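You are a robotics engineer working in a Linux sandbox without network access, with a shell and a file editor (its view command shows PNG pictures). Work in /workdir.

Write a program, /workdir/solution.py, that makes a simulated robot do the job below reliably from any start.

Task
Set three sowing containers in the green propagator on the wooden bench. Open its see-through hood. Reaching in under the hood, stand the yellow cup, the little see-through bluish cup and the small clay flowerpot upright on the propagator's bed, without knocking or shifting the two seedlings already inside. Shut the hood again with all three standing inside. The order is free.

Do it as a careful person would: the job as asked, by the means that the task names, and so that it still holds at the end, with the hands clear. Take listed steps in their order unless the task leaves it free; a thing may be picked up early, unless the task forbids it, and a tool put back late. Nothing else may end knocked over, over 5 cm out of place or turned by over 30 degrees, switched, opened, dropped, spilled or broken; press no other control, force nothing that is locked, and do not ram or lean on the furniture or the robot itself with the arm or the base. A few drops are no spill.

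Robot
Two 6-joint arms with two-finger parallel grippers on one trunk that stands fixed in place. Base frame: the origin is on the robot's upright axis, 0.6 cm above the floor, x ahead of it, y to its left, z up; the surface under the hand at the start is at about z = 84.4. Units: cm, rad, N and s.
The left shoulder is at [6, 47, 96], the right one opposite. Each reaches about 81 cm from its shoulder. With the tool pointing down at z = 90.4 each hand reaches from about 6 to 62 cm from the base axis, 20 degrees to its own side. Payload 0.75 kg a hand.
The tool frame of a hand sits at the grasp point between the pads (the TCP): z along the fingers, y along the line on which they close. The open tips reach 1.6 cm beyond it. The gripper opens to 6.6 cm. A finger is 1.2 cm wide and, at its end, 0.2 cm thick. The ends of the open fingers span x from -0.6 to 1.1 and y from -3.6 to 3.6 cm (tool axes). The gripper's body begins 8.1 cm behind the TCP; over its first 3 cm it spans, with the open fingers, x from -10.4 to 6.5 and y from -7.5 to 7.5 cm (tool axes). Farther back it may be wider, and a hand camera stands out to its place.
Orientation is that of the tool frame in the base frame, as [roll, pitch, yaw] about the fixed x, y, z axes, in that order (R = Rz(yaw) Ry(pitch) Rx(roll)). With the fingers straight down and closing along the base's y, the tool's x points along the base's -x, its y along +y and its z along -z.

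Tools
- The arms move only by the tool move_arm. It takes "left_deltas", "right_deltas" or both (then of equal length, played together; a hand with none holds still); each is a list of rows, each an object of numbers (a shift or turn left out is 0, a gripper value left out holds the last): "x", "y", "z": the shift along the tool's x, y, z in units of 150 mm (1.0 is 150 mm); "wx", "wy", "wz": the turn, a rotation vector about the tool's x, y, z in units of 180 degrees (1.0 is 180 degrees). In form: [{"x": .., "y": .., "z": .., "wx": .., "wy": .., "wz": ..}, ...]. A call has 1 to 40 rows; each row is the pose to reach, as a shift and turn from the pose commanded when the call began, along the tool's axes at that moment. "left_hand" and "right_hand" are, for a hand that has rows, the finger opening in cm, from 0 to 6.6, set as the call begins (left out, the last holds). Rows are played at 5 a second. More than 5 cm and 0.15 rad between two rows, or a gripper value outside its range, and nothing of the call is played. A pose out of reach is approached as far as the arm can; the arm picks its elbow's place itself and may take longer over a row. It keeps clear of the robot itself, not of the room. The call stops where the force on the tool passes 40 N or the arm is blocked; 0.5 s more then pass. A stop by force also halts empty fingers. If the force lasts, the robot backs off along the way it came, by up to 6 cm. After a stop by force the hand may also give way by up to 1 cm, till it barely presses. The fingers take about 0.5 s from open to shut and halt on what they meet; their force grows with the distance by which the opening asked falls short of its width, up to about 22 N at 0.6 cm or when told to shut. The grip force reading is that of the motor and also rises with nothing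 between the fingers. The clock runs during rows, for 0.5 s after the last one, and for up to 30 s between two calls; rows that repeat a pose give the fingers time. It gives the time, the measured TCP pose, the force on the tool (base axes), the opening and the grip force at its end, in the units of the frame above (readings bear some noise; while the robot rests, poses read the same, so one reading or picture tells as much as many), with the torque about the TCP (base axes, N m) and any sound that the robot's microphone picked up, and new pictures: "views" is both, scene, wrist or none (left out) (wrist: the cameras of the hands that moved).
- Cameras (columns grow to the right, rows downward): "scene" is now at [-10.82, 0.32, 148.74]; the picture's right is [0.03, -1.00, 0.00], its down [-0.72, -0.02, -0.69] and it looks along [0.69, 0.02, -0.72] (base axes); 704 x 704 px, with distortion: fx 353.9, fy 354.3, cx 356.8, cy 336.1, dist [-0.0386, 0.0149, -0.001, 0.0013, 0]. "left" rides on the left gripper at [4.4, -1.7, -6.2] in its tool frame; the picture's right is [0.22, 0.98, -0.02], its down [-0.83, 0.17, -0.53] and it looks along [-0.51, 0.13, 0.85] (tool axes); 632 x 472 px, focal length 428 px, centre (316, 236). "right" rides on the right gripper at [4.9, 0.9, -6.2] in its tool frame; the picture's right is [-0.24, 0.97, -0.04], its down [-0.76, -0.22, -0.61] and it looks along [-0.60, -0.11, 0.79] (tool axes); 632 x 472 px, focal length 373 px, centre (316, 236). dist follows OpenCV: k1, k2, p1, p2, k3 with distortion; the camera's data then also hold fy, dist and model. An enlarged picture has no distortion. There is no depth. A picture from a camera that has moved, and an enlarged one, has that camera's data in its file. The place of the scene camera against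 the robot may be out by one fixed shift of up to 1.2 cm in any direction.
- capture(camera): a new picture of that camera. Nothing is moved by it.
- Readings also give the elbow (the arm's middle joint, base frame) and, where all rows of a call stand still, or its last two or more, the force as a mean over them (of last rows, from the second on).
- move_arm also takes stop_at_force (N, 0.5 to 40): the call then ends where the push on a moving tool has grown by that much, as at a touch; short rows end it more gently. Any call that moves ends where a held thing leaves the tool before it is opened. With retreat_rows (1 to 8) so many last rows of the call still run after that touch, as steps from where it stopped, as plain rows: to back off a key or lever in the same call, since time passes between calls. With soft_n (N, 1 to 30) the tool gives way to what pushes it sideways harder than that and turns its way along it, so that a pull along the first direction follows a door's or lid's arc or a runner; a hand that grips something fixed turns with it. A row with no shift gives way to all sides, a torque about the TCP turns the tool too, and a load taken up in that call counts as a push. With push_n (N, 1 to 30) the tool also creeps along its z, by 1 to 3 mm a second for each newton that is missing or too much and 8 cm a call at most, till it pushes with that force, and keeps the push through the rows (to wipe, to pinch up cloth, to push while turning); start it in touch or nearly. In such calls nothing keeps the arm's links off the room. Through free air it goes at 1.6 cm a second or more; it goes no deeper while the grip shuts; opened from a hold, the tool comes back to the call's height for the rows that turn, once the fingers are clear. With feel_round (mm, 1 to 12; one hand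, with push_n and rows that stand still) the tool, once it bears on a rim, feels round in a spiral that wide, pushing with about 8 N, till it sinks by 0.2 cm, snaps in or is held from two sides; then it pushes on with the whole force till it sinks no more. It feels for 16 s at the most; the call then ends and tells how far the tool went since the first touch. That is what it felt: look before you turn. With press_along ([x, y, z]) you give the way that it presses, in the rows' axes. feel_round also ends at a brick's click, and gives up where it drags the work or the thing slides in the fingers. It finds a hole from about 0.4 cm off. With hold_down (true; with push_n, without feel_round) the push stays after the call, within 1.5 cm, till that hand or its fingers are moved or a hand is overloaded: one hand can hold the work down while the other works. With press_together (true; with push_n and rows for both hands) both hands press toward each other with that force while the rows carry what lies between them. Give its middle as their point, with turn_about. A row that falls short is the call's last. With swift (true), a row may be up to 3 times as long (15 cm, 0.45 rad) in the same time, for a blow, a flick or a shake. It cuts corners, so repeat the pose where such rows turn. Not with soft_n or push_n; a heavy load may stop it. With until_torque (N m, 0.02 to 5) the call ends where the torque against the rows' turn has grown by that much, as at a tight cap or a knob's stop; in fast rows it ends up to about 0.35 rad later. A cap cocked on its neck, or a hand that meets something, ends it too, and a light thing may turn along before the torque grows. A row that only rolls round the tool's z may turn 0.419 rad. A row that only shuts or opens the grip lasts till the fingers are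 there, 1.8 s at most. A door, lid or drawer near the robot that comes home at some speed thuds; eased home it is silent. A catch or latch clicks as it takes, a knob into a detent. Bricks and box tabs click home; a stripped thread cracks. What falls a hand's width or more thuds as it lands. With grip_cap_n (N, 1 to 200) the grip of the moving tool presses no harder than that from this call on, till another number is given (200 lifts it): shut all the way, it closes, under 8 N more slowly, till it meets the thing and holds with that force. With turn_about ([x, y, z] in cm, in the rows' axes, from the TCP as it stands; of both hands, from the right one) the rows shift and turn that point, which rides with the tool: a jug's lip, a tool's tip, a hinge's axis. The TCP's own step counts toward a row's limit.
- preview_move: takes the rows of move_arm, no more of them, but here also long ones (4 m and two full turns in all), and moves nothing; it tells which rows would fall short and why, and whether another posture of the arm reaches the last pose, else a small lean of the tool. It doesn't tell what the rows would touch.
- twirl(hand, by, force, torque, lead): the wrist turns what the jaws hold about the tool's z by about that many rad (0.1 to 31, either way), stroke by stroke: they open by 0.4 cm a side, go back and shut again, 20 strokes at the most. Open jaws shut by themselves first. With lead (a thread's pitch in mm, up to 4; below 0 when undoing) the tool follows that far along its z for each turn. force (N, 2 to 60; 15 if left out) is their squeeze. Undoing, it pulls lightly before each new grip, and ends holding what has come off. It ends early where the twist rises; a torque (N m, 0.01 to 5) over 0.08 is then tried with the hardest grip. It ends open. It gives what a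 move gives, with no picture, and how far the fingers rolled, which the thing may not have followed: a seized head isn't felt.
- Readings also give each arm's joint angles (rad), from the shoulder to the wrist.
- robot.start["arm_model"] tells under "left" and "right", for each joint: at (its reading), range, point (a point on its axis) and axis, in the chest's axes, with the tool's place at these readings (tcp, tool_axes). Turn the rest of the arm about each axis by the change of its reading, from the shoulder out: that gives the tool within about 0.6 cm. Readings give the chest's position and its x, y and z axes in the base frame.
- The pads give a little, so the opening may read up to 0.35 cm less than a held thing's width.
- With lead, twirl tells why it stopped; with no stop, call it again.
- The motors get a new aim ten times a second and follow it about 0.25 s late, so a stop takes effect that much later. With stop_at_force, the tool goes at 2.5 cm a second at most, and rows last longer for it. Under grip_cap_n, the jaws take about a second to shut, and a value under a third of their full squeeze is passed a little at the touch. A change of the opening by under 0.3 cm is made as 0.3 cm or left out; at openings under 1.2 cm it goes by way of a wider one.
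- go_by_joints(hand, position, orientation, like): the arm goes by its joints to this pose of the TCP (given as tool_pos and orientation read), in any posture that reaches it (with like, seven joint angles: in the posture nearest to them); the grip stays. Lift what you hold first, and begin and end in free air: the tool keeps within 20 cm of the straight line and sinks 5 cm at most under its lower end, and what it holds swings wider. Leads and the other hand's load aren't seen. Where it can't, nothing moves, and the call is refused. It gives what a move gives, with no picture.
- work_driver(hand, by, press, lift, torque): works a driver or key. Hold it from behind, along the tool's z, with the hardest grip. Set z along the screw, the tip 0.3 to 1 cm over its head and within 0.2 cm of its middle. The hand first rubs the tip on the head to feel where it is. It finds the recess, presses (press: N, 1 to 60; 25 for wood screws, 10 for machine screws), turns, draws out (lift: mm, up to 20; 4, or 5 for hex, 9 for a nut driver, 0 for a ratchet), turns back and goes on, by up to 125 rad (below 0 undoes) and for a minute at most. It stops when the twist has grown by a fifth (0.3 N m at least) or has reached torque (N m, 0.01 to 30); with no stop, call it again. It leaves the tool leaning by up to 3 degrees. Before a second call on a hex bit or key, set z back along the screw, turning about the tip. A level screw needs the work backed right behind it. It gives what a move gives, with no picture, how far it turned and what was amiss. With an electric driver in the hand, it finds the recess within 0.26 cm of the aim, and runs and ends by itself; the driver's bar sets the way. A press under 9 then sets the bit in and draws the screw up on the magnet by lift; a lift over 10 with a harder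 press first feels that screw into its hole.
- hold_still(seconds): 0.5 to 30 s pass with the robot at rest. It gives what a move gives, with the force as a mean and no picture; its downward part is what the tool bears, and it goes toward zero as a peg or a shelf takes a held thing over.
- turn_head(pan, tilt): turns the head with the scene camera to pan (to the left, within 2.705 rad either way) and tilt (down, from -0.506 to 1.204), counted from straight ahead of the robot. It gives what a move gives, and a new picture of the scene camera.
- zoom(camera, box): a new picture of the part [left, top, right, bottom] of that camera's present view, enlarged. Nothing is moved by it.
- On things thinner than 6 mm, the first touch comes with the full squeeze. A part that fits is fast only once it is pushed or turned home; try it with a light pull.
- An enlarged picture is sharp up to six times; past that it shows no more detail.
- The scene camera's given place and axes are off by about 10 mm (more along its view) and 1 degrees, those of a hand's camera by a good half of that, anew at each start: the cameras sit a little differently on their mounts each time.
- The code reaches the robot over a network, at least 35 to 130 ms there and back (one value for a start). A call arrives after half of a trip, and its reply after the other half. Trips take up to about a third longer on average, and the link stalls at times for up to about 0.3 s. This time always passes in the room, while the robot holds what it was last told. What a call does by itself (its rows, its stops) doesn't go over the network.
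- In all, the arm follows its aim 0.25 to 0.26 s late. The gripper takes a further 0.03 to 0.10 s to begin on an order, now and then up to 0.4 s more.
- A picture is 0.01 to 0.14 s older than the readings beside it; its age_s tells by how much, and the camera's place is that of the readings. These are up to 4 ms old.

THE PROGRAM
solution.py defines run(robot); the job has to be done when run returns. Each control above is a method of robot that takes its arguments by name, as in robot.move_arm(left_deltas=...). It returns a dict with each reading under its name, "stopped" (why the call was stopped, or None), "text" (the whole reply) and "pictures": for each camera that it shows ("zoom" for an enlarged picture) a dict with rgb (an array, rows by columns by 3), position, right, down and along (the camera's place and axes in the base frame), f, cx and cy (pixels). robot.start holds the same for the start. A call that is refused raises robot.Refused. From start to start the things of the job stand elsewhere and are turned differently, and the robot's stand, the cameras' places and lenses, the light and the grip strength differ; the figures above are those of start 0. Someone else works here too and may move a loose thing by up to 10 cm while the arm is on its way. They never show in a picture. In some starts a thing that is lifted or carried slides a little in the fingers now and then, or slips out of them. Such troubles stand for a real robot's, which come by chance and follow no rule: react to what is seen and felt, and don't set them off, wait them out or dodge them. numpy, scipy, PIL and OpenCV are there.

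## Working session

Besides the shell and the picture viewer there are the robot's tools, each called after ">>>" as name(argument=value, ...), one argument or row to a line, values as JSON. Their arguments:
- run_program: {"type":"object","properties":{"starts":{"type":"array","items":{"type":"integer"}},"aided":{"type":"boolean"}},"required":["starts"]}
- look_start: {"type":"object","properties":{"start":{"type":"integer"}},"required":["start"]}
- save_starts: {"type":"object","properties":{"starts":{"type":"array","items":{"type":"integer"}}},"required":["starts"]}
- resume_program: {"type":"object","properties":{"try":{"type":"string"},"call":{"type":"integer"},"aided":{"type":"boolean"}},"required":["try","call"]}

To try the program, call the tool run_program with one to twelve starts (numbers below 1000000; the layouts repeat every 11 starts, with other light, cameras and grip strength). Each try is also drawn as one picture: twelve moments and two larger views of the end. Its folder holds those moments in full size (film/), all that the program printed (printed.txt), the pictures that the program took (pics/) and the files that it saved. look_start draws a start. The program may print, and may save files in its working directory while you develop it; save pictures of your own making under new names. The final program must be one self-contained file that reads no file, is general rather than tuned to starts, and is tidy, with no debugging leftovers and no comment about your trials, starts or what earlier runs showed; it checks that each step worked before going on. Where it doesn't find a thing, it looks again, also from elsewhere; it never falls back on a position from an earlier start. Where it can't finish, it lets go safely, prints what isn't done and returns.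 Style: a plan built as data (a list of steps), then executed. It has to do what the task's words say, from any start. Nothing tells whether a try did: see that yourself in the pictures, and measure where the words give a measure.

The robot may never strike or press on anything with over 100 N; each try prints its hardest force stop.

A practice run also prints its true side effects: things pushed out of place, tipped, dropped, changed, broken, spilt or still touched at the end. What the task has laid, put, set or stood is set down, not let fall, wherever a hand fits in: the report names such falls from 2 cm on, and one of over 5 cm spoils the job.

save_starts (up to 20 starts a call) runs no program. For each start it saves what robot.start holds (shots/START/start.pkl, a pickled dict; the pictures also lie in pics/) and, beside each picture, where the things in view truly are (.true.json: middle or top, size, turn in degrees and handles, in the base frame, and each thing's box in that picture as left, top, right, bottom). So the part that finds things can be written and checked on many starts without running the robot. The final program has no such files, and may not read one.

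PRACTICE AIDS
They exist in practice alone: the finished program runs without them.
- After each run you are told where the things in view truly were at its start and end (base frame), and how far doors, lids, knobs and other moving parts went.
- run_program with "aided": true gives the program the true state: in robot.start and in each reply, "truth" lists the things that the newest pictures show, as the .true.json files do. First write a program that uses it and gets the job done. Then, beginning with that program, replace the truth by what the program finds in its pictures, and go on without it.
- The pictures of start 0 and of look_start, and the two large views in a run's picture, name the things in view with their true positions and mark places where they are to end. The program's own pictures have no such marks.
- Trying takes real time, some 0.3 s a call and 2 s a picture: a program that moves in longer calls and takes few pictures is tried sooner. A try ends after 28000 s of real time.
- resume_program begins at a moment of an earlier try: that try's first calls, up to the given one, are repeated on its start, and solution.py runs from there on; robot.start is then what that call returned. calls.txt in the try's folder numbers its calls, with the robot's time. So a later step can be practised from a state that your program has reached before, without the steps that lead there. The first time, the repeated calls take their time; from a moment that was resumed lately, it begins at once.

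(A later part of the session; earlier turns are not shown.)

View /workdir/pics/m.png

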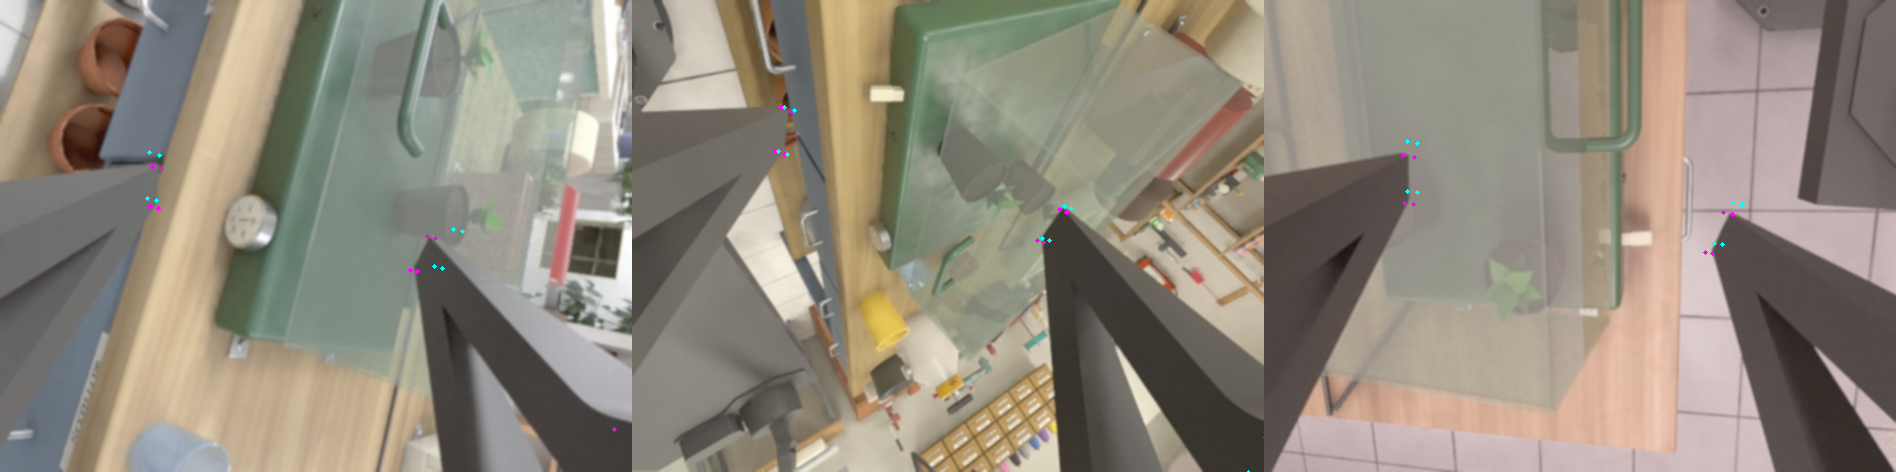

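```bash
cd /workdir && ls && cat src/a_geometry.py
```

```text
dev
mont.py
pics
runs
shots
solution.py
src
start0
tab.py
import itertools
from dataclasses import dataclass, field, replace

import cv2
import numpy as np
from scipy import ndimage
from scipy.spatial.transform import Rotation

# --------------------------------------------------------------------------------------
# Frames (4 x 4 matrices, singly or in stacks; cm and rad)
# --------------------------------------------------------------------------------------

X, Y, Z = 0, 1, 2


def turn(axis, angle):
    """The frame turned about one of its axes."""
    angle = np.asarray(angle, float)
    frame = np.tile(np.eye(4), angle.shape + (1, 1))
    i, j = (axis + 1) % 3, (axis + 2) % 3
    frame[..., i, i] = frame[..., j, j] = np.cos(angle)
    frame[..., j, i] = np.sin(angle)
    frame[..., i, j] = -frame[..., j, i]
    return frame


def shift(x=0.0, y=0.0, z=0.0):
    """The frame shifted along its axes."""
    offset = np.stack(np.broadcast_arrays(x, y, z), -1)
    frame = np.tile(np.eye(4), offset.shape[:-1] + (1, 1))
    frame[..., :3, 3] = offset
    return frame


def frame_of(motion):
    """The frame for six numbers: a shift and a rotation vector."""
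    motion = np.array(motion, float)
    frame = shift(motion[..., 0], motion[..., 1], motion[..., 2])
    frame[..., :3, :3] = Rotation.from_rotvec(motion[..., 3:6]).as_matrix()
    return frame


def motion_of(frame):
    """The shift and rotation vector of a frame."""
    rotation = Rotation.from_matrix(frame[..., :3, :3]).as_rotvec()
    return np.concatenate([frame[..., :3, 3], rotation], -1)


def inverse(frame):
    return np.linalg.inv(frame)


def place(frame, points):
    """Points given in a frame, in the frame's parent."""
    return np.asarray(points, float) @ frame[:3, :3].T + frame[:3, 3]


def local(frame, points):
    """Points given in a frame's parent, in the frame."""
    return (np.asarray(points, float) - frame[:3, 3]) @ frame[:3, :3]


def length(vectors):
    return np.sqrt(np.einsum("...i,...i", vectors, vectors))


def unit(vectors):
    return vectors / np.maximum(length(vectors), 1e-9)[..., None]


def wrap(angle):
    return (angle + np.pi) % (2 * np.pi) - np.pi


def slopes(function, x, step=1e-4):
    """The function's value at x, and its derivatives along a new last axis."""
    value = function(x)
    return value, np.stack([(function(x + d) - value) / step for d in step * np.eye(len(x))], -1)


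def box_distance(points, low, high):
    beyond = np.maximum(np.asarray(low) - points, points - np.asarray(high))
    return length(np.maximum(beyond, 0)) + np.minimum(beyond.max(-1), 0)


def rod_distance(points, start, end):
    along = end - start
    share = np.clip(((points - start) * along).sum(-1) / (along * along).sum(-1), 0, 1)
    return length(points - start - share[..., None] * along)


# --------------------------------------------------------------------------------------
# The arms' kinematics and shape
# --------------------------------------------------------------------------------------

SIDES = {"left": 1, "right": -1}
UPPER_ARM, FOREARM, HAND, ELBOW_BEND = 30.585, 30.0, 19.98, 0.196
JOINT_RANGE = np.array([[-2.2, 2.2], [-1.65, 1.12], [0.45, 2.98],
                        [-2.93, 2.93], [-1.72, 2.05], [-2.93, 2.93]])
WRIST_TO_TOOL = shift(x=HAND) @ turn(Y, np.pi / 2)

# Balls (x, y, z, radius) that cover one finger, from its pad outward, and the gripper's body.
FINGER_BALLS = np.array([(0.25, 0.1, 1.2, 0.5)] + [
    (0.15 + side * x, y, z, radius) for side in (1, -1) for x, y, z, radius in
    [(0.6, 0.3, 0.0, 0.55), (1.15, 0.6, -1.5, 0.75), (1.65, 0.9, -3.2, 1.0),
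     (1.7, 1.0, -5.0, 1.2)]])
FINGER_HULL = np.array([(x, y, z) for xs, ys, z in [((-0.3, 0.8), (0, 0.2), 1.6),
                                                    ((-2.6, 2.2), (0.4, 2.3), -4.4),
                                                    ((1.5, 2.9), (0.4, 2.3), -4.6)]
                        for x in xs for y in ys])
BODY_BALLS = np.array(
    [(x, y, -7.9, 1.75) for x in (-0.9, 0.9) for y in (-6.4, -3.8, -1.3, 1.3, 3.8, 6.4)]
    + [(-2.8, 0, -8.7, 1.6), (-1.6, 0, -10.8, 3.0), (-5.5, 0, -11.7, 2.0), (-9, 1, -11, 2.6),
       (-9, -1, -11, 2.6), (0, 0, -14.5, 3.3), (0, 0, -17.5, 3.4)])


def links(q):
    """The elbow's and wrist's places and the tool's frame, from the shoulder, at joints q."""
    q = np.moveaxis(np.asarray(q, float), -1, 0)
    elbow = turn(Z, q[0]) @ turn(Y, q[1] + ELBOW_BEND) @ shift(z=UPPER_ARM)
    wrist = elbow @ turn(Y, q[2] - ELBOW_BEND - np.pi / 2) @ shift(x=FOREARM)
    tool = wrist @ turn(X, q[3]) @ turn(Y, q[4]) @ turn(X, q[5]) @ WRIST_TO_TOOL
    return elbow[..., :3, 3], wrist[..., :3, 3], tool


def joints_for(tool, bend):
    """Joint angles for a tool frame with the wrist bent one way (1 or -1); NaN if none."""
    wrist = tool @ inverse(WRIST_TO_TOOL)
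    x, y, z = np.moveaxis(wrist[..., :3, 3], -1, 0)
    span = x * x + y * y + z * z
    with np.errstate(invalid="ignore"):
        lift = np.arccos((UPPER_ARM ** 2 + span - FOREARM ** 2) / (2 * UPPER_ARM * np.sqrt(span)))
        fold = np.arccos((span - UPPER_ARM ** 2 - FOREARM ** 2) / (2 * UPPER_ARM * FOREARM))
        q = [np.arctan2(y, x), np.arctan2(np.hypot(x, y), z) - lift - ELBOW_BEND, fold + ELBOW_BEND]
        rest = turn(Y, np.pi / 2 - q[1] - q[2]) @ turn(Z, -q[0]) @ wrist
        q += [np.arctan2(bend * rest[..., 1, 0], -bend * rest[..., 2, 0]),
              bend * np.arccos(np.clip(rest[..., 0, 0], -1, 1)),
              np.arctan2(bend * rest[..., 0, 1], bend * rest[..., 0, 2])]
    return np.stack(q, -1)


def in_range(q, spare=0.0):
    return ((q >= JOINT_RANGE[:, 0] + spare) & (q <= JOINT_RANGE[:, 1] - spare)).all(-1)


def loads(q):
    """Roughly the torque (N m) that the arm's own weight puts on each joint."""
    q = np.asarray(q, float)
    elbow, wrist, tool = links(q)
    hand = tool[..., :3, 3] - 10.5 * tool[..., :3, Z] - 1.5 * tool[..., :3, X]
    forearm = 0.4 * elbow + 0.6 * wrist
    across = turn(Z, q[..., 0])[..., :3, Y]
    along = unit(wrist - elbow)
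    wrist_axis = np.cos(q[..., 3:4]) * across + np.sin(q[..., 3:4]) * np.cross(along, across)

    def about(axis, *weighted_levers):
        return (np.cross(sum(weighted_levers), [0, 0, -0.0981]) * axis).sum(-1)

    return np.stack([0 * q[..., 0],
                     about(across, 0.55 * elbow, 0.75 * forearm, 0.75 * hand),
                     about(across, 0.75 * (forearm - elbow), 0.75 * (hand - elbow)),
                     about(along, 0.75 * (hand - wrist)),
                     about(wrist_axis, 0.75 * (hand - wrist)),
                     about(tool[..., :3, Z], 0.75 * (hand - wrist))], -1)
```

```bash
cd /workdir && cat src/b_vision.py src/c_things.py
```

```text
# --------------------------------------------------------------------------------------
# Pictures, and the fitting of outlines to them
# --------------------------------------------------------------------------------------

DIRECTIONS = 8


def camera_frame(picture):
    """A picture's camera as a frame: x to the right, y down, z along its view."""
    frame = np.eye(4)
    frame[:3] = np.transpose([picture[key] for key in ("right", "down", "along", "position")])
    return frame_of(motion_of(frame))


class View:
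    """A picture together with the frame in which its camera is believed to be."""

    def __init__(self, picture, frame):
        self.frame = frame
        self.focal = np.array([picture["f"], picture.get("fy", picture["f"])])
        self.centre = np.array([picture["cx"], picture["cy"]])
        self.distortion = picture.get("dist")
        self.size = np.array(picture["rgb"].shape[1::-1])
        self.rgb = cv2.GaussianBlur(np.asarray(picture["rgb"], np.float32), (0, 0), 1.1)
        red, green, blue = np.moveaxis(np.log(self.rgb + 25), -1, 0)
        self.tone = np.dstack([(red + green + blue) / 4, 1.6 * (red - green),
                               0.5 * (red + green) - blue])
        self.hidden = np.zeros(self.rgb.shape[:2], np.uint8)
        self._edge_distances = None

    @property
    def eye(self):
        return self.frame[:3, 3]

    def pixels(self, points, frame=None):
        """Where points show; those behind the camera fall far outside the picture."""
        seen = local(self.frame if frame is None else frame, points)
        flat = seen[..., :2] / np.maximum(seen[..., 2:], 1e-3)
        if self.distortion is not None:
            k1, k2, p1, p2, k3 = self.distortion
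            x, y = np.moveaxis(np.clip(flat, -2, 2), -1, 0)
            r = x * x + y * y
            bulge = k1 * r + k2 * r * r + k3 * r ** 3
            flat = flat + (r < 3.5)[..., None] * np.stack(
                [x * bulge + 2 * p1 * x * y + p2 * (r + 2 * x * x),
                 y * bulge + p1 * (r + 2 * y * y) + 2 * p2 * x * y], -1)
        return self.centre + self.focal * flat

    def at(self, image, pixels):
        """An image's values at the nearest pixels."""
        index = np.clip(np.rint(pixels), 0, self.size - 1).astype(int)
        return image[index[..., 1], index[..., 0]]

    def shows(self, pixels):
        inside = ((pixels >= 3) & (pixels < self.size - 3)).all(-1)
        return inside & (self.at(self.hidden, pixels) == 0)

    def hide_balls(self, centres, radii):
        """Leaves out of all fits what these balls cover."""
        depths = local(self.frame, centres)[:, Z]
        for pixel, depth, radius in zip(self.pixels(centres), depths, radii):
            if depth > radius and np.abs(pixel).max() < 3000:
                size = int(self.focal[0] * radius / depth) + 3
                cv2.circle(self.hidden, (int(pixel[0]), int(pixel[1])), size, 1, -1)

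    def hide_hull(self, points, border):
        """Leaves out of all fits what a convex body covers, and a border of some pixels."""
        if local(self.frame, points)[:, Z].min() > 0.2:
            hull = cv2.convexHull(np.int32(np.clip(self.pixels(points), -9000, 9000)))
            cv2.fillConvexPoly(self.hidden, hull, 1)
            cv2.polylines(self.hidden, [hull], True, 1, 2 * border + 1)

    def edge_distances(self):
        """For each direction of edges, every pixel's distance from the nearest such edge."""
        if self._edge_distances is None:
            smooth = cv2.GaussianBlur(self.tone, (0, 0), 1.0)
            dx, dy = (cv2.Sobel(smooth, cv2.CV_32F, i, 1 - i) / 8 for i in (1, 0))
            xx, xy, yy = (dx * dx).sum(-1), (dx * dy).sum(-1), (dy * dy).sum(-1)
            strength, angle = np.sqrt(xx + yy), 0.5 * np.arctan2(2 * xy, xx - yy)
            floor = 1e4 * max(0.008, 2.2 * np.median(strength))
            edges = cv2.Canny(np.int16(1e4 * strength * np.cos(angle)),
                              np.int16(1e4 * strength * np.sin(angle)),
                              floor, 1.7 * floor, L2gradient=True) > 0
            self._edge_distances = np.stack([
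                cv2.distanceTransform(
                    np.uint8(~(edges & (np.abs(wrap(2 * (angle - direction))) < 0.7))),
                    cv2.DIST_L2, 3)
                for direction in np.arange(DIRECTIONS) * np.pi / DIRECTIONS])
        return self._edge_distances

    def nearest_edges(self, pixels, normals, reach):
        """How far along each normal the best edge lies, and how clear it is (0 to 1)."""
        offsets = np.arange(-reach - 1.5, reach + 1.6, 0.5)
        grid = pixels[:, None] + normals[:, None] * offsets[:, None]
        sideways = normals[:, None, ::-1] * [1, -1]
        profile = np.mean([cv2.remap(self.tone, np.float32(grid + k * sideways), None,
                                     cv2.INTER_LINEAR, borderMode=cv2.BORDER_REPLICATE)
                           for k in (-3, -1.5, 0, 1.5, 3)], 0)
        step = length(profile[:, 4:] - profile[:, :-4])
        peaks = step[:, 1:-1] * (step[:, 1:-1] >= np.maximum(step[:, 2:], step[:, :-2]))
        clear = peaks ** 2 / (peaks ** 2 + 0.03 ** 2)
        offsets = offsets[3:-3]
        best = np.argmax(np.sqrt(peaks) * clear * np.exp(-0.5 * (offsets / reach) ** 2), 1)
        return offsets[best], clear[np.arange(len(best)), best]


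# An outline is an array of rows: a point, the edge's direction there, and a weight that
# is 0 where the edge doesn't show.

def straight_edge(start, end, count, weight=1.0):
    start, end = np.array(start, float), np.array(end, float)
    rows = np.empty((count, 7))
    rows[:, :3] = start + (end - start) * ((np.arange(count) + 0.5) / count)[:, None]
    rows[:, 3:6], rows[:, 6] = unit(end - start), weight
    return rows


def round_edge(radius, height, angles, weight=1.0):
    cos, sin = np.cos(angles), np.sin(angles)
    return np.stack(np.broadcast_arrays(radius * cos, radius * sin, height, -sin, cos, 0.0,
                                        weight), -1)


def rod_edges(start, end, radius, eye, count, outward=np.zeros(3)):
    """Both flanks of a rod; with outward, only those that face outward along each axis."""
    start, end = np.array(start, float), np.array(end, float)
    flank = radius * unit(np.cross(end - start, eye - start))
    return [straight_edge(start + n, end + n, count, (n * outward > -1e-9).all())
            for n in (flank, -flank)]


def carried(frame, outline):
    """An outline given in a frame, in the frame's parent."""
    return np.c_[place(frame, outline[:, :3]), outline[:, 3:6] @ frame[:3, :3].T, outline[:, 6]]


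@dataclass
class Fit:
    values: np.ndarray
    information: np.ndarray  # what the picture alone tells about the values
    support: float           # the share of the visible outline that lies on edges
    visible: float           # the share of the outline that is in the picture


def fit_outline(view, model, spread, search=True):
    """Finds the values for which model(values), an outline and a camera frame, fits a view.

    The values are expected near 0, with the given standard deviations.
    """
    spread = np.array(spread, float)

    def pixels(u):
        outline, frame = model(u * spread)
        return view.pixels(outline[:, :3], frame)

    def linearised(u):
        outline, frame = model(u * spread)
        here, slope = slopes(pixels, u)
        along = unit(view.pixels(outline[:, :3] + 0.01 * outline[:, 3:6], frame) - here)
        seen = (outline[:, 6] > 0) & view.shows(here)
        share = outline[seen, 6].sum() / outline[:, 6].sum()
        return here[seen], slope[seen], along[seen, ::-1] * [1, -1], outline[seen, 6], share

    def refined(u):
        for reach in (8, 5, 3, 2, 2):
            here, slope, normals, weights, share = linearised(u)
            if len(here) < 12:
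                return Fit(u * spread, np.zeros((len(u), len(u))), 0.0, share)
            offsets, clear = view.nearest_edges(here, normals, reach)
            across, step = np.einsum("ni,nik->nk", normals, slope), 0 * u
            for _ in range(4):
                trust = weights * clear / (1 + ((offsets - across @ step) / (0.3 * reach)) ** 2)
                information = 0.5 * across.T @ (across * trust[:, None])
                step = np.linalg.solve(information + np.eye(len(u)),
                                       0.5 * across.T @ (trust * offsets) - u)
            u = u + step
        support = np.average(clear * np.exp(-(offsets - across @ step) ** 2 / 3), weights=weights)
        return Fit(u * spread, information / np.outer(spread, spread), support, share)

    def searched(u, blurs, random):
        """An annealed random search on the distances to edges."""
        here, slope, normals, weights, _ = linearised(u)
        if len(here) < 12:
            return u
        angles = np.arctan2(normals[:, 1], normals[:, 0])
        directions = np.rint(angles * DIRECTIONS / np.pi).astype(int) % DIRECTIONS
        motion = np.einsum("nik,nil->kl", slope, slope) / len(here)
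        best = u[None]
        for scatter, blur in zip(blurs, blurs[1:]):
            root = np.linalg.cholesky(inverse(np.eye(len(u)) + motion / scatter ** 2))
            trials = best[random.integers(len(best), size=2000)]
            trials = np.vstack([best, trials + random.normal(size=trials.shape) @ root.T])
            moved = here + np.tensordot(trials - u, slope, (1, 2))
            index = np.clip(moved + 0.5, 0, view.size - 1).astype(int)
            gaps = view.edge_distances()[directions, index[..., 1], index[..., 0]]
            cost = np.minimum(gaps / (2 * blur), 1) @ weights / weights.sum()
            best = trials[np.argsort(cost + 0.003 * (trials ** 2).sum(1))[:40]]
        return best[0]

    starts = [np.zeros(len(spread))]
    if search:
        random = np.random.default_rng(0)
        for blurs in ((1e3, 16, 11, 8), (1e3, 8, 8, 6), (1e3, 5, 5, 4)):
            starts.append(searched(searched(starts[0], blurs, random), (6, 4, 3, 2), random))
    return max(map(refined, starts),
               key=lambda fit: fit.support - 0.003 * ((fit.values / spread) ** 2).sum())


# --------------------------------------------------------------------------------------
# The things of the job. The world's frame is the propagator's: it lies on the bench
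# under the middle of the bed, with x toward the hinge and z up.
# --------------------------------------------------------------------------------------

BED_HEIGHT, BED_HALF = 5.0, np.array([11.0, 19.0])
BASE_LOW, BASE_HIGH = np.array([-13.0, -21.0, 0.0]), np.array([13.0, 21.0, BED_HEIGHT])
BASE_ROUNDING, CONTROLS_DEPTH = 0.6, 2.8
HOOD_LOW, HOOD_HIGH = np.array([-12.5, -20.5, 5.2]), np.array([12.5, 20.5, 20.1])
HINGE, HANDLE = np.array([12.8, 0.0, 6.0]), np.array([-15.75, 0.0, 12.05])
HANDLE_HALF, HANDLE_RADIUS, HOOD_WALL = 5.0, 0.48, 0.3
HOOD_OPEN = np.radians(48)


def box_edges(low, high):
    """The twelve edges of a box, each as its two ends."""
    corners = np.array(list(itertools.product(*zip(low, high))))
    return [(a, b) for a, b in itertools.combinations(corners, 2) if (a != b).sum() == 1]


def hood_frame(angle):
    return shift(*HINGE) @ turn(Y, angle) @ shift(*-HINGE)


def base_outline(eye):
    low, high = BASE_LOW + BASE_ROUNDING, BASE_HIGH - BASE_ROUNDING
    return np.vstack([edge for a, b in box_edges(low, high) for edge in
                      rod_edges(a, b, BASE_ROUNDING, eye, 4 + int(length(b - a) / 2),
                                a + b - low - high)])


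def hood_outline(angle, eye):
    eye = local(hood_frame(angle), eye)
    edges = [straight_edge(a, b, int(length(b - a) / 2), 0.5)
             for a, b in box_edges(HOOD_LOW, HOOD_HIGH)]
    bar = np.array([0, HANDLE_HALF - 1, 0])
    edges += rod_edges(HANDLE - bar, HANDLE + bar, HANDLE_RADIUS, eye, 10)
    for y in (HANDLE_HALF, -HANDLE_HALF):
        edges += rod_edges(HANDLE + [1, y, 0], HANDLE + [2.8, y, 0], HANDLE_RADIUS, eye, 4)
    return carried(hood_frame(angle), np.vstack(edges))


def base_distance(points):
    return box_distance(points, BASE_LOW - [CONTROLS_DEPTH, 0, 0], BASE_HIGH)


def hood_distance(points, angle):
    """The distance from the hood's walls and roof."""
    points = local(hood_frame(angle), points)
    points[..., :2] = np.abs(points[..., :2])
    return np.min([box_distance(points, np.where(axis, HOOD_HIGH - HOOD_WALL, HOOD_LOW), HOOD_HIGH)
                   for axis in np.eye(3)], 0)


def handle_distance(points, angle):
    half = np.array([0, HANDLE_HALF, 0]) + HANDLE_RADIUS
    return box_distance(local(hood_frame(angle), points), HANDLE - half,
                        np.r_[HOOD_LOW[X], HANDLE[1:]] + half)


@dataclass(frozen=True)
class Kind:
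    """A kind of conical pot. Its true size is measured; its proportions are these."""
    name: str
    radius: float   # typical, at the rim
    height: float   # in rim radii
    profile: tuple  # cones, each (height, radius) below and above, as shares of the rim's
    wall: float     # its thickness in cm
    tint: tuple     # its tone less that of the bench's wood


CONTAINERS = (
    Kind("yellow cup", 3.82, 2.63, ((0, 0.785, 1, 1),), 0.32, (-0.15, 0.0, 0.73)),
    Kind("bluish cup", 3.03, 2.0, ((0, 0.807, 1, 1),), 0.3, (0.0, -0.41, -0.44)),
    Kind("clay flowerpot", 3.8, 1.75, ((0, 0.704, 0.8, 0.925), (0.8, 0.99, 1, 1)), 0.4,
         (-0.43, 0.45, 0.15)))
SEEDLING = Kind("seedling", 3.3, 1.9, ((0, 0.72, 1, 1),), 0.2, (-0.6, -0.3, -0.35))


@dataclass(frozen=True, eq=False)
class Pot:
    """A container or a seedling's pot; its frame lies in the middle of its foot."""
    kind: Kind
    frame: np.ndarray
    radius: float
    height: float

    @property
    def foot(self):
        return self.frame[:3, 3]

    @property
    def middle(self):
        return place(self.frame, [0, 0, self.height / 2])

    @property
    def foot_radius(self):
        return self.radius * self.kind.profile[0][1]

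    @property
    def tilt(self):
        return np.arccos(np.clip(self.frame[Z, Z], -1, 1))

    def at(self, frame):
        return replace(self, frame=frame)

    def radius_at(self, z):
        return np.interp(z, [0, self.height], [self.foot_radius, self.radius])

    def distance(self, points):
        points = local(self.frame, points)
        z = points[..., Z]
        out = length(points[..., :2]) - self.radius_at(z)
        up = np.maximum(z - self.height, -z)
        return np.hypot(np.maximum(out, 0), np.maximum(up, 0)) + np.minimum(np.maximum(out, up), 0)

    def rings(self, shares=(0, 0.5, 1), count=10, grow=0.0):
        """Points round its wall, in its own frame."""
        angles = np.arange(count) * 2 * np.pi / count
        return np.vstack([round_edge(self.radius_at(z) + grow, z, angles)[:, :3]
                          for z in np.multiply(shares, self.height)])

    def outline(self, eye):
        eye = local(self.frame, eye)
        facing, far = np.arctan2(eye[Y], eye[X]), length(eye[:2])
        cones = np.multiply(self.kind.profile, [self.height, self.radius] * 2)
        edges = []
        for z0, r0, z1, r1 in cones:
            half = np.arccos(np.clip((r0 + (r1 - r0) * (eye[Z] - z0) / (z1 - z0)) / far, -1, 0.98))
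            angles = facing + half * np.linspace(-1, 1, 20)
            low, high = round_edge(r0, z0, angles, half > 0.3), round_edge(r1, z1, angles)
            edges += [low] + [straight_edge(low[i, :3], high[i, :3], 2 + round(13 * share),
                                            half > 0.3)
                              for i in (0, -1) for share in [(z1 - z0) / self.height]]
        around = np.linspace(-np.pi, np.pi, 48, endpoint=False)
        from_above = eye[Z] > self.height
        edges.append(round_edge(self.radius, self.height, facing + around,
                                from_above | (np.abs(around) < half)))
        edges.append(round_edge(self.radius - self.kind.wall, self.height, facing + around[::2],
                                0.6 * from_above))
        return carried(self.frame, np.vstack(edges))


class Clutter:
    """Whatever else stands on the bench, as heights on a grid."""
    CORNER, CELL, SHAPE = np.array([-40.0, -160.0]), 1.0, (120, 220)

    def __init__(self, heights=None, bare=None):
        self.heights = np.zeros(self.SHAPE) if heights is None else heights
        self.bare = np.zeros(self.SHAPE, bool) if bare is None else bare
        filled = self.heights[..., None] > 1 + self.CELL * np.arange(50)
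        filled[0, 0, 0] = True
        self.distances = self.CELL * ndimage.distance_transform_edt(~filled)
        self.rooms = self.CELL * ndimage.distance_transform_edt(self.bare)

    @classmethod
    def cells(cls, points):
        index = np.rint((points[..., :2] - cls.CORNER) / cls.CELL).astype(int)
        return tuple(np.moveaxis(np.clip(index, 0, np.subtract(cls.SHAPE, 1)), -1, 0))

    def distance(self, points):
        level = np.clip(np.rint(points[..., Z] / self.CELL) - 1, 0, 49).astype(int)
        return self.distances[self.cells(points) + (level,)]

    def room(self, points):
        """How far the bench was seen to be bare round these points."""
        return self.rooms[self.cells(points)]


@dataclass(frozen=True)
class Scene:
    """What the arms have to keep clear of."""
    hood_angle: float = 0.0
    containers: dict = field(default_factory=dict)
    seedlings: tuple = ()
    clutter: Clutter = None

    def with_pot(self, pot):
        return replace(self, containers={**self.containers, pot.kind: pot})

    def without(self, *kinds):
        return replace(self, containers={kind: pot for kind, pot in self.containers.items()
                                         if kind not in kinds})

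    def support_distance(self, points):
        return np.minimum(points[..., Z], base_distance(points))

    def thing_distance(self, points):
        """The distance from all but bench and base, less an allowance for delicate things."""
        distances = [hood_distance(points, self.hood_angle),
                     handle_distance(points, self.hood_angle)]
        distances += [pot.distance(points) for pot in self.containers.values()]
        for pot in self.seedlings:
            leaves = place(pot.frame, [0, 0, pot.height + 1.5])
            distances += [pot.distance(points) - 0.5, length(points - leaves) - 2.5]
        if self.clutter:
            distances.append(self.clutter.distance(points) - 1.5)
        return np.min(distances, 0)
```

```bash
cd /workdir && cat src/d_arm.py; cat dev/load.py dev/x_common.py; cat tab.py mont.py
```

```text
# --------------------------------------------------------------------------------------
# An arm: where its hand truly is, what it would touch, and how it is moved
# --------------------------------------------------------------------------------------

WIDE_OPEN = 6.6
STRAIGHT_WRIST = 0.17
ROW_KEYS, ROW_UNITS = ("x", "y", "z", "wx", "wy", "wz"), np.repeat([15.0, np.pi], 3)

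# How far off may be: the shoulder's frame, the joints' zeros and the hand camera's frame.
ERROR_SPREAD = np.array([1.8, 1.8, 1.5, 0.008, 0.008, 0.02]
                        + [0.004, 0.008, 0.008, 0.035, 0.035, 0.035]
                        + [0.3, 0.3, 0.5, 0.012, 0.012, 0.012])

# By how many degrees a joint stays off its command: at rest, and against its motion,
# each as a constant and as a part for each N m of load.
SAG = np.array([[0, 0.2, -0.1, 0, 0, 0], [0, 0.165, 0.15, 0.5, 0.35, 0.7]])
FRICTION = np.array([[0.18, 0.34, 0.26, 0.22, 0.22, 0.18], [0, 0.095, 0.055, 0, 0, 0]])


class Trouble(Exception):
    """A step didn't work out."""


class Arm:
    def __init__(self, robot, side):
        self.robot, self.side, self.reading = robot, side, robot.start
        self.signs = np.array([-SIDES[side], 1, 1, -SIDES[side], 1, -SIDES[side]])
        self.shoulder = shift(*np.add(robot.start["chest position"],
                                      robot.start["arm_model"][side]["point"][1]))
        self.command = self.shoulder @ links(self.q)[2]
        self.bracket = inverse(self.command) @ camera_frame(robot.start["pictures"][side])
        self.stand = np.eye(4)  # the robot's base frame in the world
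        self.errors, self.doubt = np.zeros(18), np.diag(ERROR_SPREAD ** 2)
        self.sightings = []
        self.directions, self.trim = np.zeros(6, int), np.zeros((3, 6))
        self.opening = WIDE_OPEN
        self.load = None        # the pot that it holds, in the tool's frame
        self.other = None

    @property
    def q(self):
        return np.delete(self.reading[f"{self.side}_joint angles"], 2) * self.signs

    @property
    def width(self):
        return self.reading[f"{self.side}_width"]

    @property
    def bend(self):
        return 1 if self.q[4] + self.errors[10] > 0 else -1

    def root(self, errors):
        return self.stand @ self.shoulder @ frame_of(errors[:6])

    def tool(self, q=None, errors=None):
        """The tool's true frame in the world at joint readings q."""
        q, errors = self.q if q is None else q, self.errors if errors is None else errors
        return self.root(errors) @ links(q + errors[6:12])[2]

    def camera(self, q=None, errors=None):
        errors = self.errors if errors is None else errors
        return self.tool(q, errors) @ self.bracket @ frame_of(errors[12:])

    def joints(self, tool, bend):
        """The joint readings at which the tool truly has this frame in the world."""
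        return joints_for(inverse(self.root(self.errors)) @ tool, bend) - self.errors[6:12]

    def calibrate(self):
        """Estimates the errors from sightings: joints, camera frame and its information."""
        prior = np.diag(ERROR_SPREAD ** -2)
        for _ in range(6):
            normal, pull = prior.copy(), -prior @ self.errors
            for q, frame, information in self.sightings:
                miss, slope = slopes(lambda e: motion_of(inverse(frame) @ self.camera(q, e)),
                                     self.errors, 1e-6)
                weighted = slope.T @ information / np.sqrt(1 + miss @ information @ miss / 12)
                normal, pull = normal + weighted @ slope, pull - weighted @ miss
            self.doubt = inverse(normal)
            self.errors = self.errors + self.doubt @ pull

    def balls(self, q, opening):
        """Centres and radii of balls that cover the hand, and then the rest of the arm."""
        finger = FINGER_BALLS + [0, opening / 2, 0, 0]
        lens = np.r_[place(self.bracket, [0, 0, -1.2]), 1.6]
        hand = np.vstack([finger, finger * [1, -1, 1, 1], lens, BODY_BALLS])
        elbow, wrist, tool = links(q + self.errors[6:12])
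        shares = np.linspace(0, 1, 8)[:, None]
        centres = np.concatenate([hand[:, :3] @ tool[:, :3, :3].mT + tool[:, None, :3, 3],
                                  wrist[:, None] + (elbow - wrist)[:, None] * shares,
                                  elbow[:, None] * shares[:-1:2]], 1)
        return place(self.root(self.errors), centres), np.r_[hand[:, 3], [4.0] * 12]

    def clearance(self, q, scene, opening=None, load=None, resting=False):
        """For a stack of joint readings, how far arm and load stay from everything.

        A resting load may touch the bench or the bed.
        """
        result = np.full(len(q), -9.0)
        usable = in_range(q)
        if not usable.any():
            return result
        q = q[usable]
        centres, radii = self.balls(q, self.opening if opening is None else opening)
        gaps = np.minimum(scene.thing_distance(centres), scene.support_distance(centres))
        other = self.other.balls(self.other.q[None], 0)[0][0]
        for start, end, radius in ((0, -12, 11), (-12, -5, 6), (-5, -4, 6)):
            gaps = np.minimum(gaps, rod_distance(centres, other[start], other[end]) - radius)
        gaps = (gaps - radii).min(1)

        hand, (wrist, elbow, shoulder) = centres[:, :-15], (centres[:, [i]] for i in (-12, -5, -4))
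        own = np.min([rod_distance(hand, shoulder - [0, 0, 12], shoulder) - 8,
                      rod_distance(hand, shoulder, elbow) - 4,
                      rod_distance(hand, elbow, wrist) - 4.5,
                      local(self.stand, hand)[..., X] + 8], 0) - radii[:-15]
        cramped = (own.min(1) < 0) | (length((wrist - shoulder)[:, 0, :2]) < 6)

        if load:
            frames = self.tool(q) @ load.frame
            wall = load.rings() @ frames[:, :3, :3].mT + frames[:, None, :3, 3]
            gaps = np.minimum(gaps, scene.thing_distance(wall).min(1))
            if not resting:
                gaps = np.minimum(gaps, 2 * scene.support_distance(wall).min(1))
        result[usable] = np.where(cramped, -9.0, gaps)
        return result

    def take_reading(self, reply, command):
        self.reading = self.other.reading = reply
        self.command = self.shoulder @ links(self.q)[2] if reply["stopped"] else command

    def play(self, commands, **options):
        """Sends tool frames, in the robot's frame, as rows; tells whether all were played."""
        for part in np.array_split(commands, -(-len(commands) // 40)):
            rows = [dict(zip(ROW_KEYS, map(float, motion / ROW_UNITS)))
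                    for motion in motion_of(inverse(self.command) @ part)]
            reply = self.robot.move_arm(**{f"{self.side}_deltas": rows,
                                           f"{self.side}_hand": self.opening}, **options)
            self.take_reading(reply, part[-1])
            if reply["stopped"]:
                return False
        return True

    def follow(self, path, speed=15.0, free=True, **options):
        """Goes along joint readings at about this many cm a second, leading for sag and
        friction. What is left over after a move through free air trims the next one."""
        path = np.vstack([self.q, path])
        steps = motion_of(inverse(links(path[:-1])[2]) @ links(path[1:])[2])
        rows = np.max([length(steps[:, :3]), 35 * length(steps[:, 3:]),
                       25 * np.abs(np.diff(path, axis=0)).max(1)], 0) / (0.2 * speed)
        rows = np.r_[0, np.cumsum(rows + 1e-6)]
        count = int(rows[-1]) + 2
        pace = np.minimum(np.minimum(np.arange(count), np.arange(count)[::-1]) / 2 + 0.4, 1)
        times = np.r_[0, np.cumsum(pace)] * rows[-1] / pace.sum()
        path = np.stack([np.interp(times, rows, joint) for joint in path.T], -1)

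        leads = []
        for move, load in zip(np.diff(path, axis=0), loads(path[1:])):
            self.directions = np.where(np.abs(move) > 3e-4, np.sign(move), self.directions)
            self.directions = self.directions.astype(int)
            lag = SAG[0] + SAG[1] * load - self.directions * (FRICTION[0] + FRICTION[1] * abs(load))
            leads.append(self.trim[self.directions, range(6)] - np.radians(lag))
        aims = self.shoulder @ links(path[1:] + leads)[2]
        commands = []
        for before, after in zip([self.command, *aims], aims):
            motion = motion_of(inverse(before) @ after)
            parts = int(max(length(motion[:3]) / 4.8, length(motion[3:]) / 0.14)) + 1
            commands += [before @ frame_of(motion * (k + 1) / parts) for k in range(parts)]
        played = self.play(np.array(commands + commands[-1:]), **options)
        if played and free:
            left_over = np.clip(path[-1] - self.q, -0.008, 0.008)
            self.trim[self.directions, range(6)] += 0.6 * left_over
            self.trim = np.clip(self.trim, -0.02, 0.02)
        elif free:
            raise Trouble(f"the {self.side} arm was stopped: {self.reading['stopped']}")
        return played

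    def jump(self, q):
        """Goes a short way by the joints, which also fixes where the command lies."""
        tool = self.shoulder @ links(q)[2]
        reply = self.robot.go_by_joints(
            hand=self.side, position=tool[:3, 3].tolist(),
            orientation=Rotation.from_matrix(tool[:3, :3]).as_euler("xyz").tolist(),
            like=np.insert(q * self.signs, 2, 0).tolist())
        self.take_reading(reply, tool)
        if reply["stopped"]:
            raise Trouble(f"the {self.side} arm was stopped: {reply['stopped']}")

    def travel(self, path, speed=18.0):
        """Follows a path, but passes by the joints where the wrist is straight."""
        straight = np.abs(path[:, 4]) < STRAIGHT_WRIST
        for part in np.split(np.arange(len(path)), np.flatnonzero(np.diff(straight)) + 1):
            if not straight[part[0]]:
                self.follow(path[part], speed)
                continue
            for stretch in np.array_split(part, len(part) // 25 + 1):
                self.jump(path[min(stretch[-1] + 1, len(path) - 1)])

    def settle(self, q, tolerance=0.15):
        """Closes the last millimetres to joint readings q."""
        for _ in range(4):
            if length((self.tool(q) - self.tool())[:3, 3]) < tolerance:
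                break
            self.follow(q[None], 5.0)

    def line(self, start, end, bend):
        """Joint readings along a straight line between two tool frames."""
        motion = motion_of(inverse(start) @ end)
        count = 2 + int(max(length(motion[:3]) / 0.7, length(motion[3:]) / 0.03))
        return self.joints(start @ frame_of(np.linspace(0, 1, count)[:, None] * motion), bend)

    def slide(self, tool, speed=5.0, **options):
        """Moves the tool straight to a frame in the world."""
        path = self.line(self.tool(), tool, self.bend)
        if not np.isfinite(path).all() or np.abs(np.diff(path, axis=0)).max() > 0.5:
            raise Trouble(f"the {self.side} arm can't go straight on")
        return self.follow(path[1:], speed, **options)

    def grip(self, opening, rows=5, **options):
        self.opening = opening
        return self.play(np.array([self.command] * rows), **options)

    def view(self):
        """A new picture of the hand's camera, with the fingers left out."""
        view = View(self.robot.capture(camera=self.side)["pictures"][self.side], self.camera())
        self.hide_fingers(view)
        return view

    def hide_fingers(self, view):
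        for side in (1, -1):
            corners = (FINGER_HULL + [0, self.width / 2, 0]) * [1, side, 1]
            view.hide_hull(place(self.tool(), corners), 12)


import sys,glob,os
sys.path.insert(0,'/workdir')
for _f in sorted(glob.glob('/workdir/src/*.py'))+['/workdir/dev/x_common.py']:
    exec(compile(open(_f).read(),_f,'exec'))
from mont import mont
def draw(view,outline,frame=None,im=None,col=(255,0,255),text=None):
    im=view.rgb.astype(np.uint8).copy() if im is None else im
    u=view.pixels(outline[:,:3],frame)
    for p in u[(outline[:,6]>0)&view.shows(u)]: cv2.circle(im,(int(round(p[0])),int(round(p[1]))),2,col,-1)
    if text: cv2.putText(im,text,(5,25),0,.8,(255,255,255),2)
    return im
import pickle, time
np.set_printoptions(suppress=True,linewidth=200,precision=2)
def truth_frame(h):
    d=np.array(h['pivot'])-h['handles'][0]; return shift(*h['pivot'])@turn(Z,np.arctan2(d[1],d[0]))@shift(-12.8,0,-6)
TNAME={'yellow cup':'yellow drinking cup','bluish cup':'dosing cup','clay flowerpot':'small clay flowerpot'}
def truth_pot(t,kind,F):
    c=local(F,t['centre']); return Pot(kind,shift(c[0],c[1],c[2]-t['size'][2]/2),t['size'][0]/2,t['size'][2])
def truth_scene(T):
    F=truth_frame(T['propagator hood'])
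    H=np.zeros(Clutter.SHAPE); g=np.stack(np.meshgrid(*[np.arange(n) for n in Clutter.SHAPE],indexing='ij'),-1)+Clutter.CORNER
    H[(g[...,0]>30)&(g[...,1]<-37)]=25; H[(g[...,0]>28)&(g[...,1]>-19)]=20
    s=local(F,T['pressure sprayer']['centre']) if 'pressure sprayer' in T else np.array([17,-81,0])
    H[length(g-s[:2])<11]=30
    return Scene(np.radians(T['propagator hood']['now']),{k:truth_pot(T[TNAME[k.name]],k,F) for k in CONTAINERS},tuple(truth_pot(T[n+' seedling'],SEEDLING,F) for n in ('basil','mint')),Clutter(H,(H==0)&(g[...,0]>-21)&(g[...,1]<-21))),inverse(F)
import json,pickle,sys,numpy as np,glob
def truth(i):
    T={}
    for c in ['scene','left','right']:
        for t in json.load(open(f'shots/{i}/pics/000_{c}.true.json'))['things']: T[t['name']]=t
    return T
if __name__=='__main__':
  for i in sorted(int(p.split('/')[1]) for p in glob.glob('shots/*')):
    T=truth(i); s=pickle.load(open(f'shots/{i}/start.pkl','rb'))
    h=T['propagator hood']; ax=np.array(h['axis']); ax/=np.linalg.norm(ax); ex=np.array([ax[1],-ax[0],0]); P=np.array(h['pivot'])
    def L(p): 
        d=np.array(p)-P; return [round(float(v),1) for v in (d@ex,d@ax,d[2])]
    print('==',i,'pivot',h['pivot'],'yaw %.1f'%np.degrees(np.arctan2(ex[1],ex[0])),'now',h['now'],h['shut_open'],'handle',h['handles'],L(h['handles'][0]),'ctr',L(h['centre']),'head',s['head pan, tilt'],s['left_tool_pos'],s['right_tool_pos'], s['pictures']['scene']['position'],s['pictures']['scene']['f'])
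    for n,t in T.items():
        c=t.get('centre',t.get('top'))
        if n!='propagator hood' and 'sprayer ' not in n: print('    ',n[:16],c,L(c),t.get('size'),t.get('foot_top_z'))
import sys
from PIL import Image
def mont(files,out,cols=2,w=None):
    ims=[Image.open(f).convert('RGB') if isinstance(f,str) else Image.fromarray(f) for f in files]
    if w: ims=[i.resize((w,int(i.height*w/i.width)),Image.LANCZOS) for i in ims]
    W=max(i.width for i in ims); H=max(i.height for i in ims)
    M=Image.new('RGB',(W*cols,H*((len(ims)+cols-1)//cols)))
    for k,i in enumerate(ims): M.paste(i,((k%cols)*W,(k//cols)*H))
    M.save(out)
if __name__=='__main__':
    mont(sys.argv[3:],'pics/m.png',int(sys.argv[1]),int(sys.argv[2]))
```

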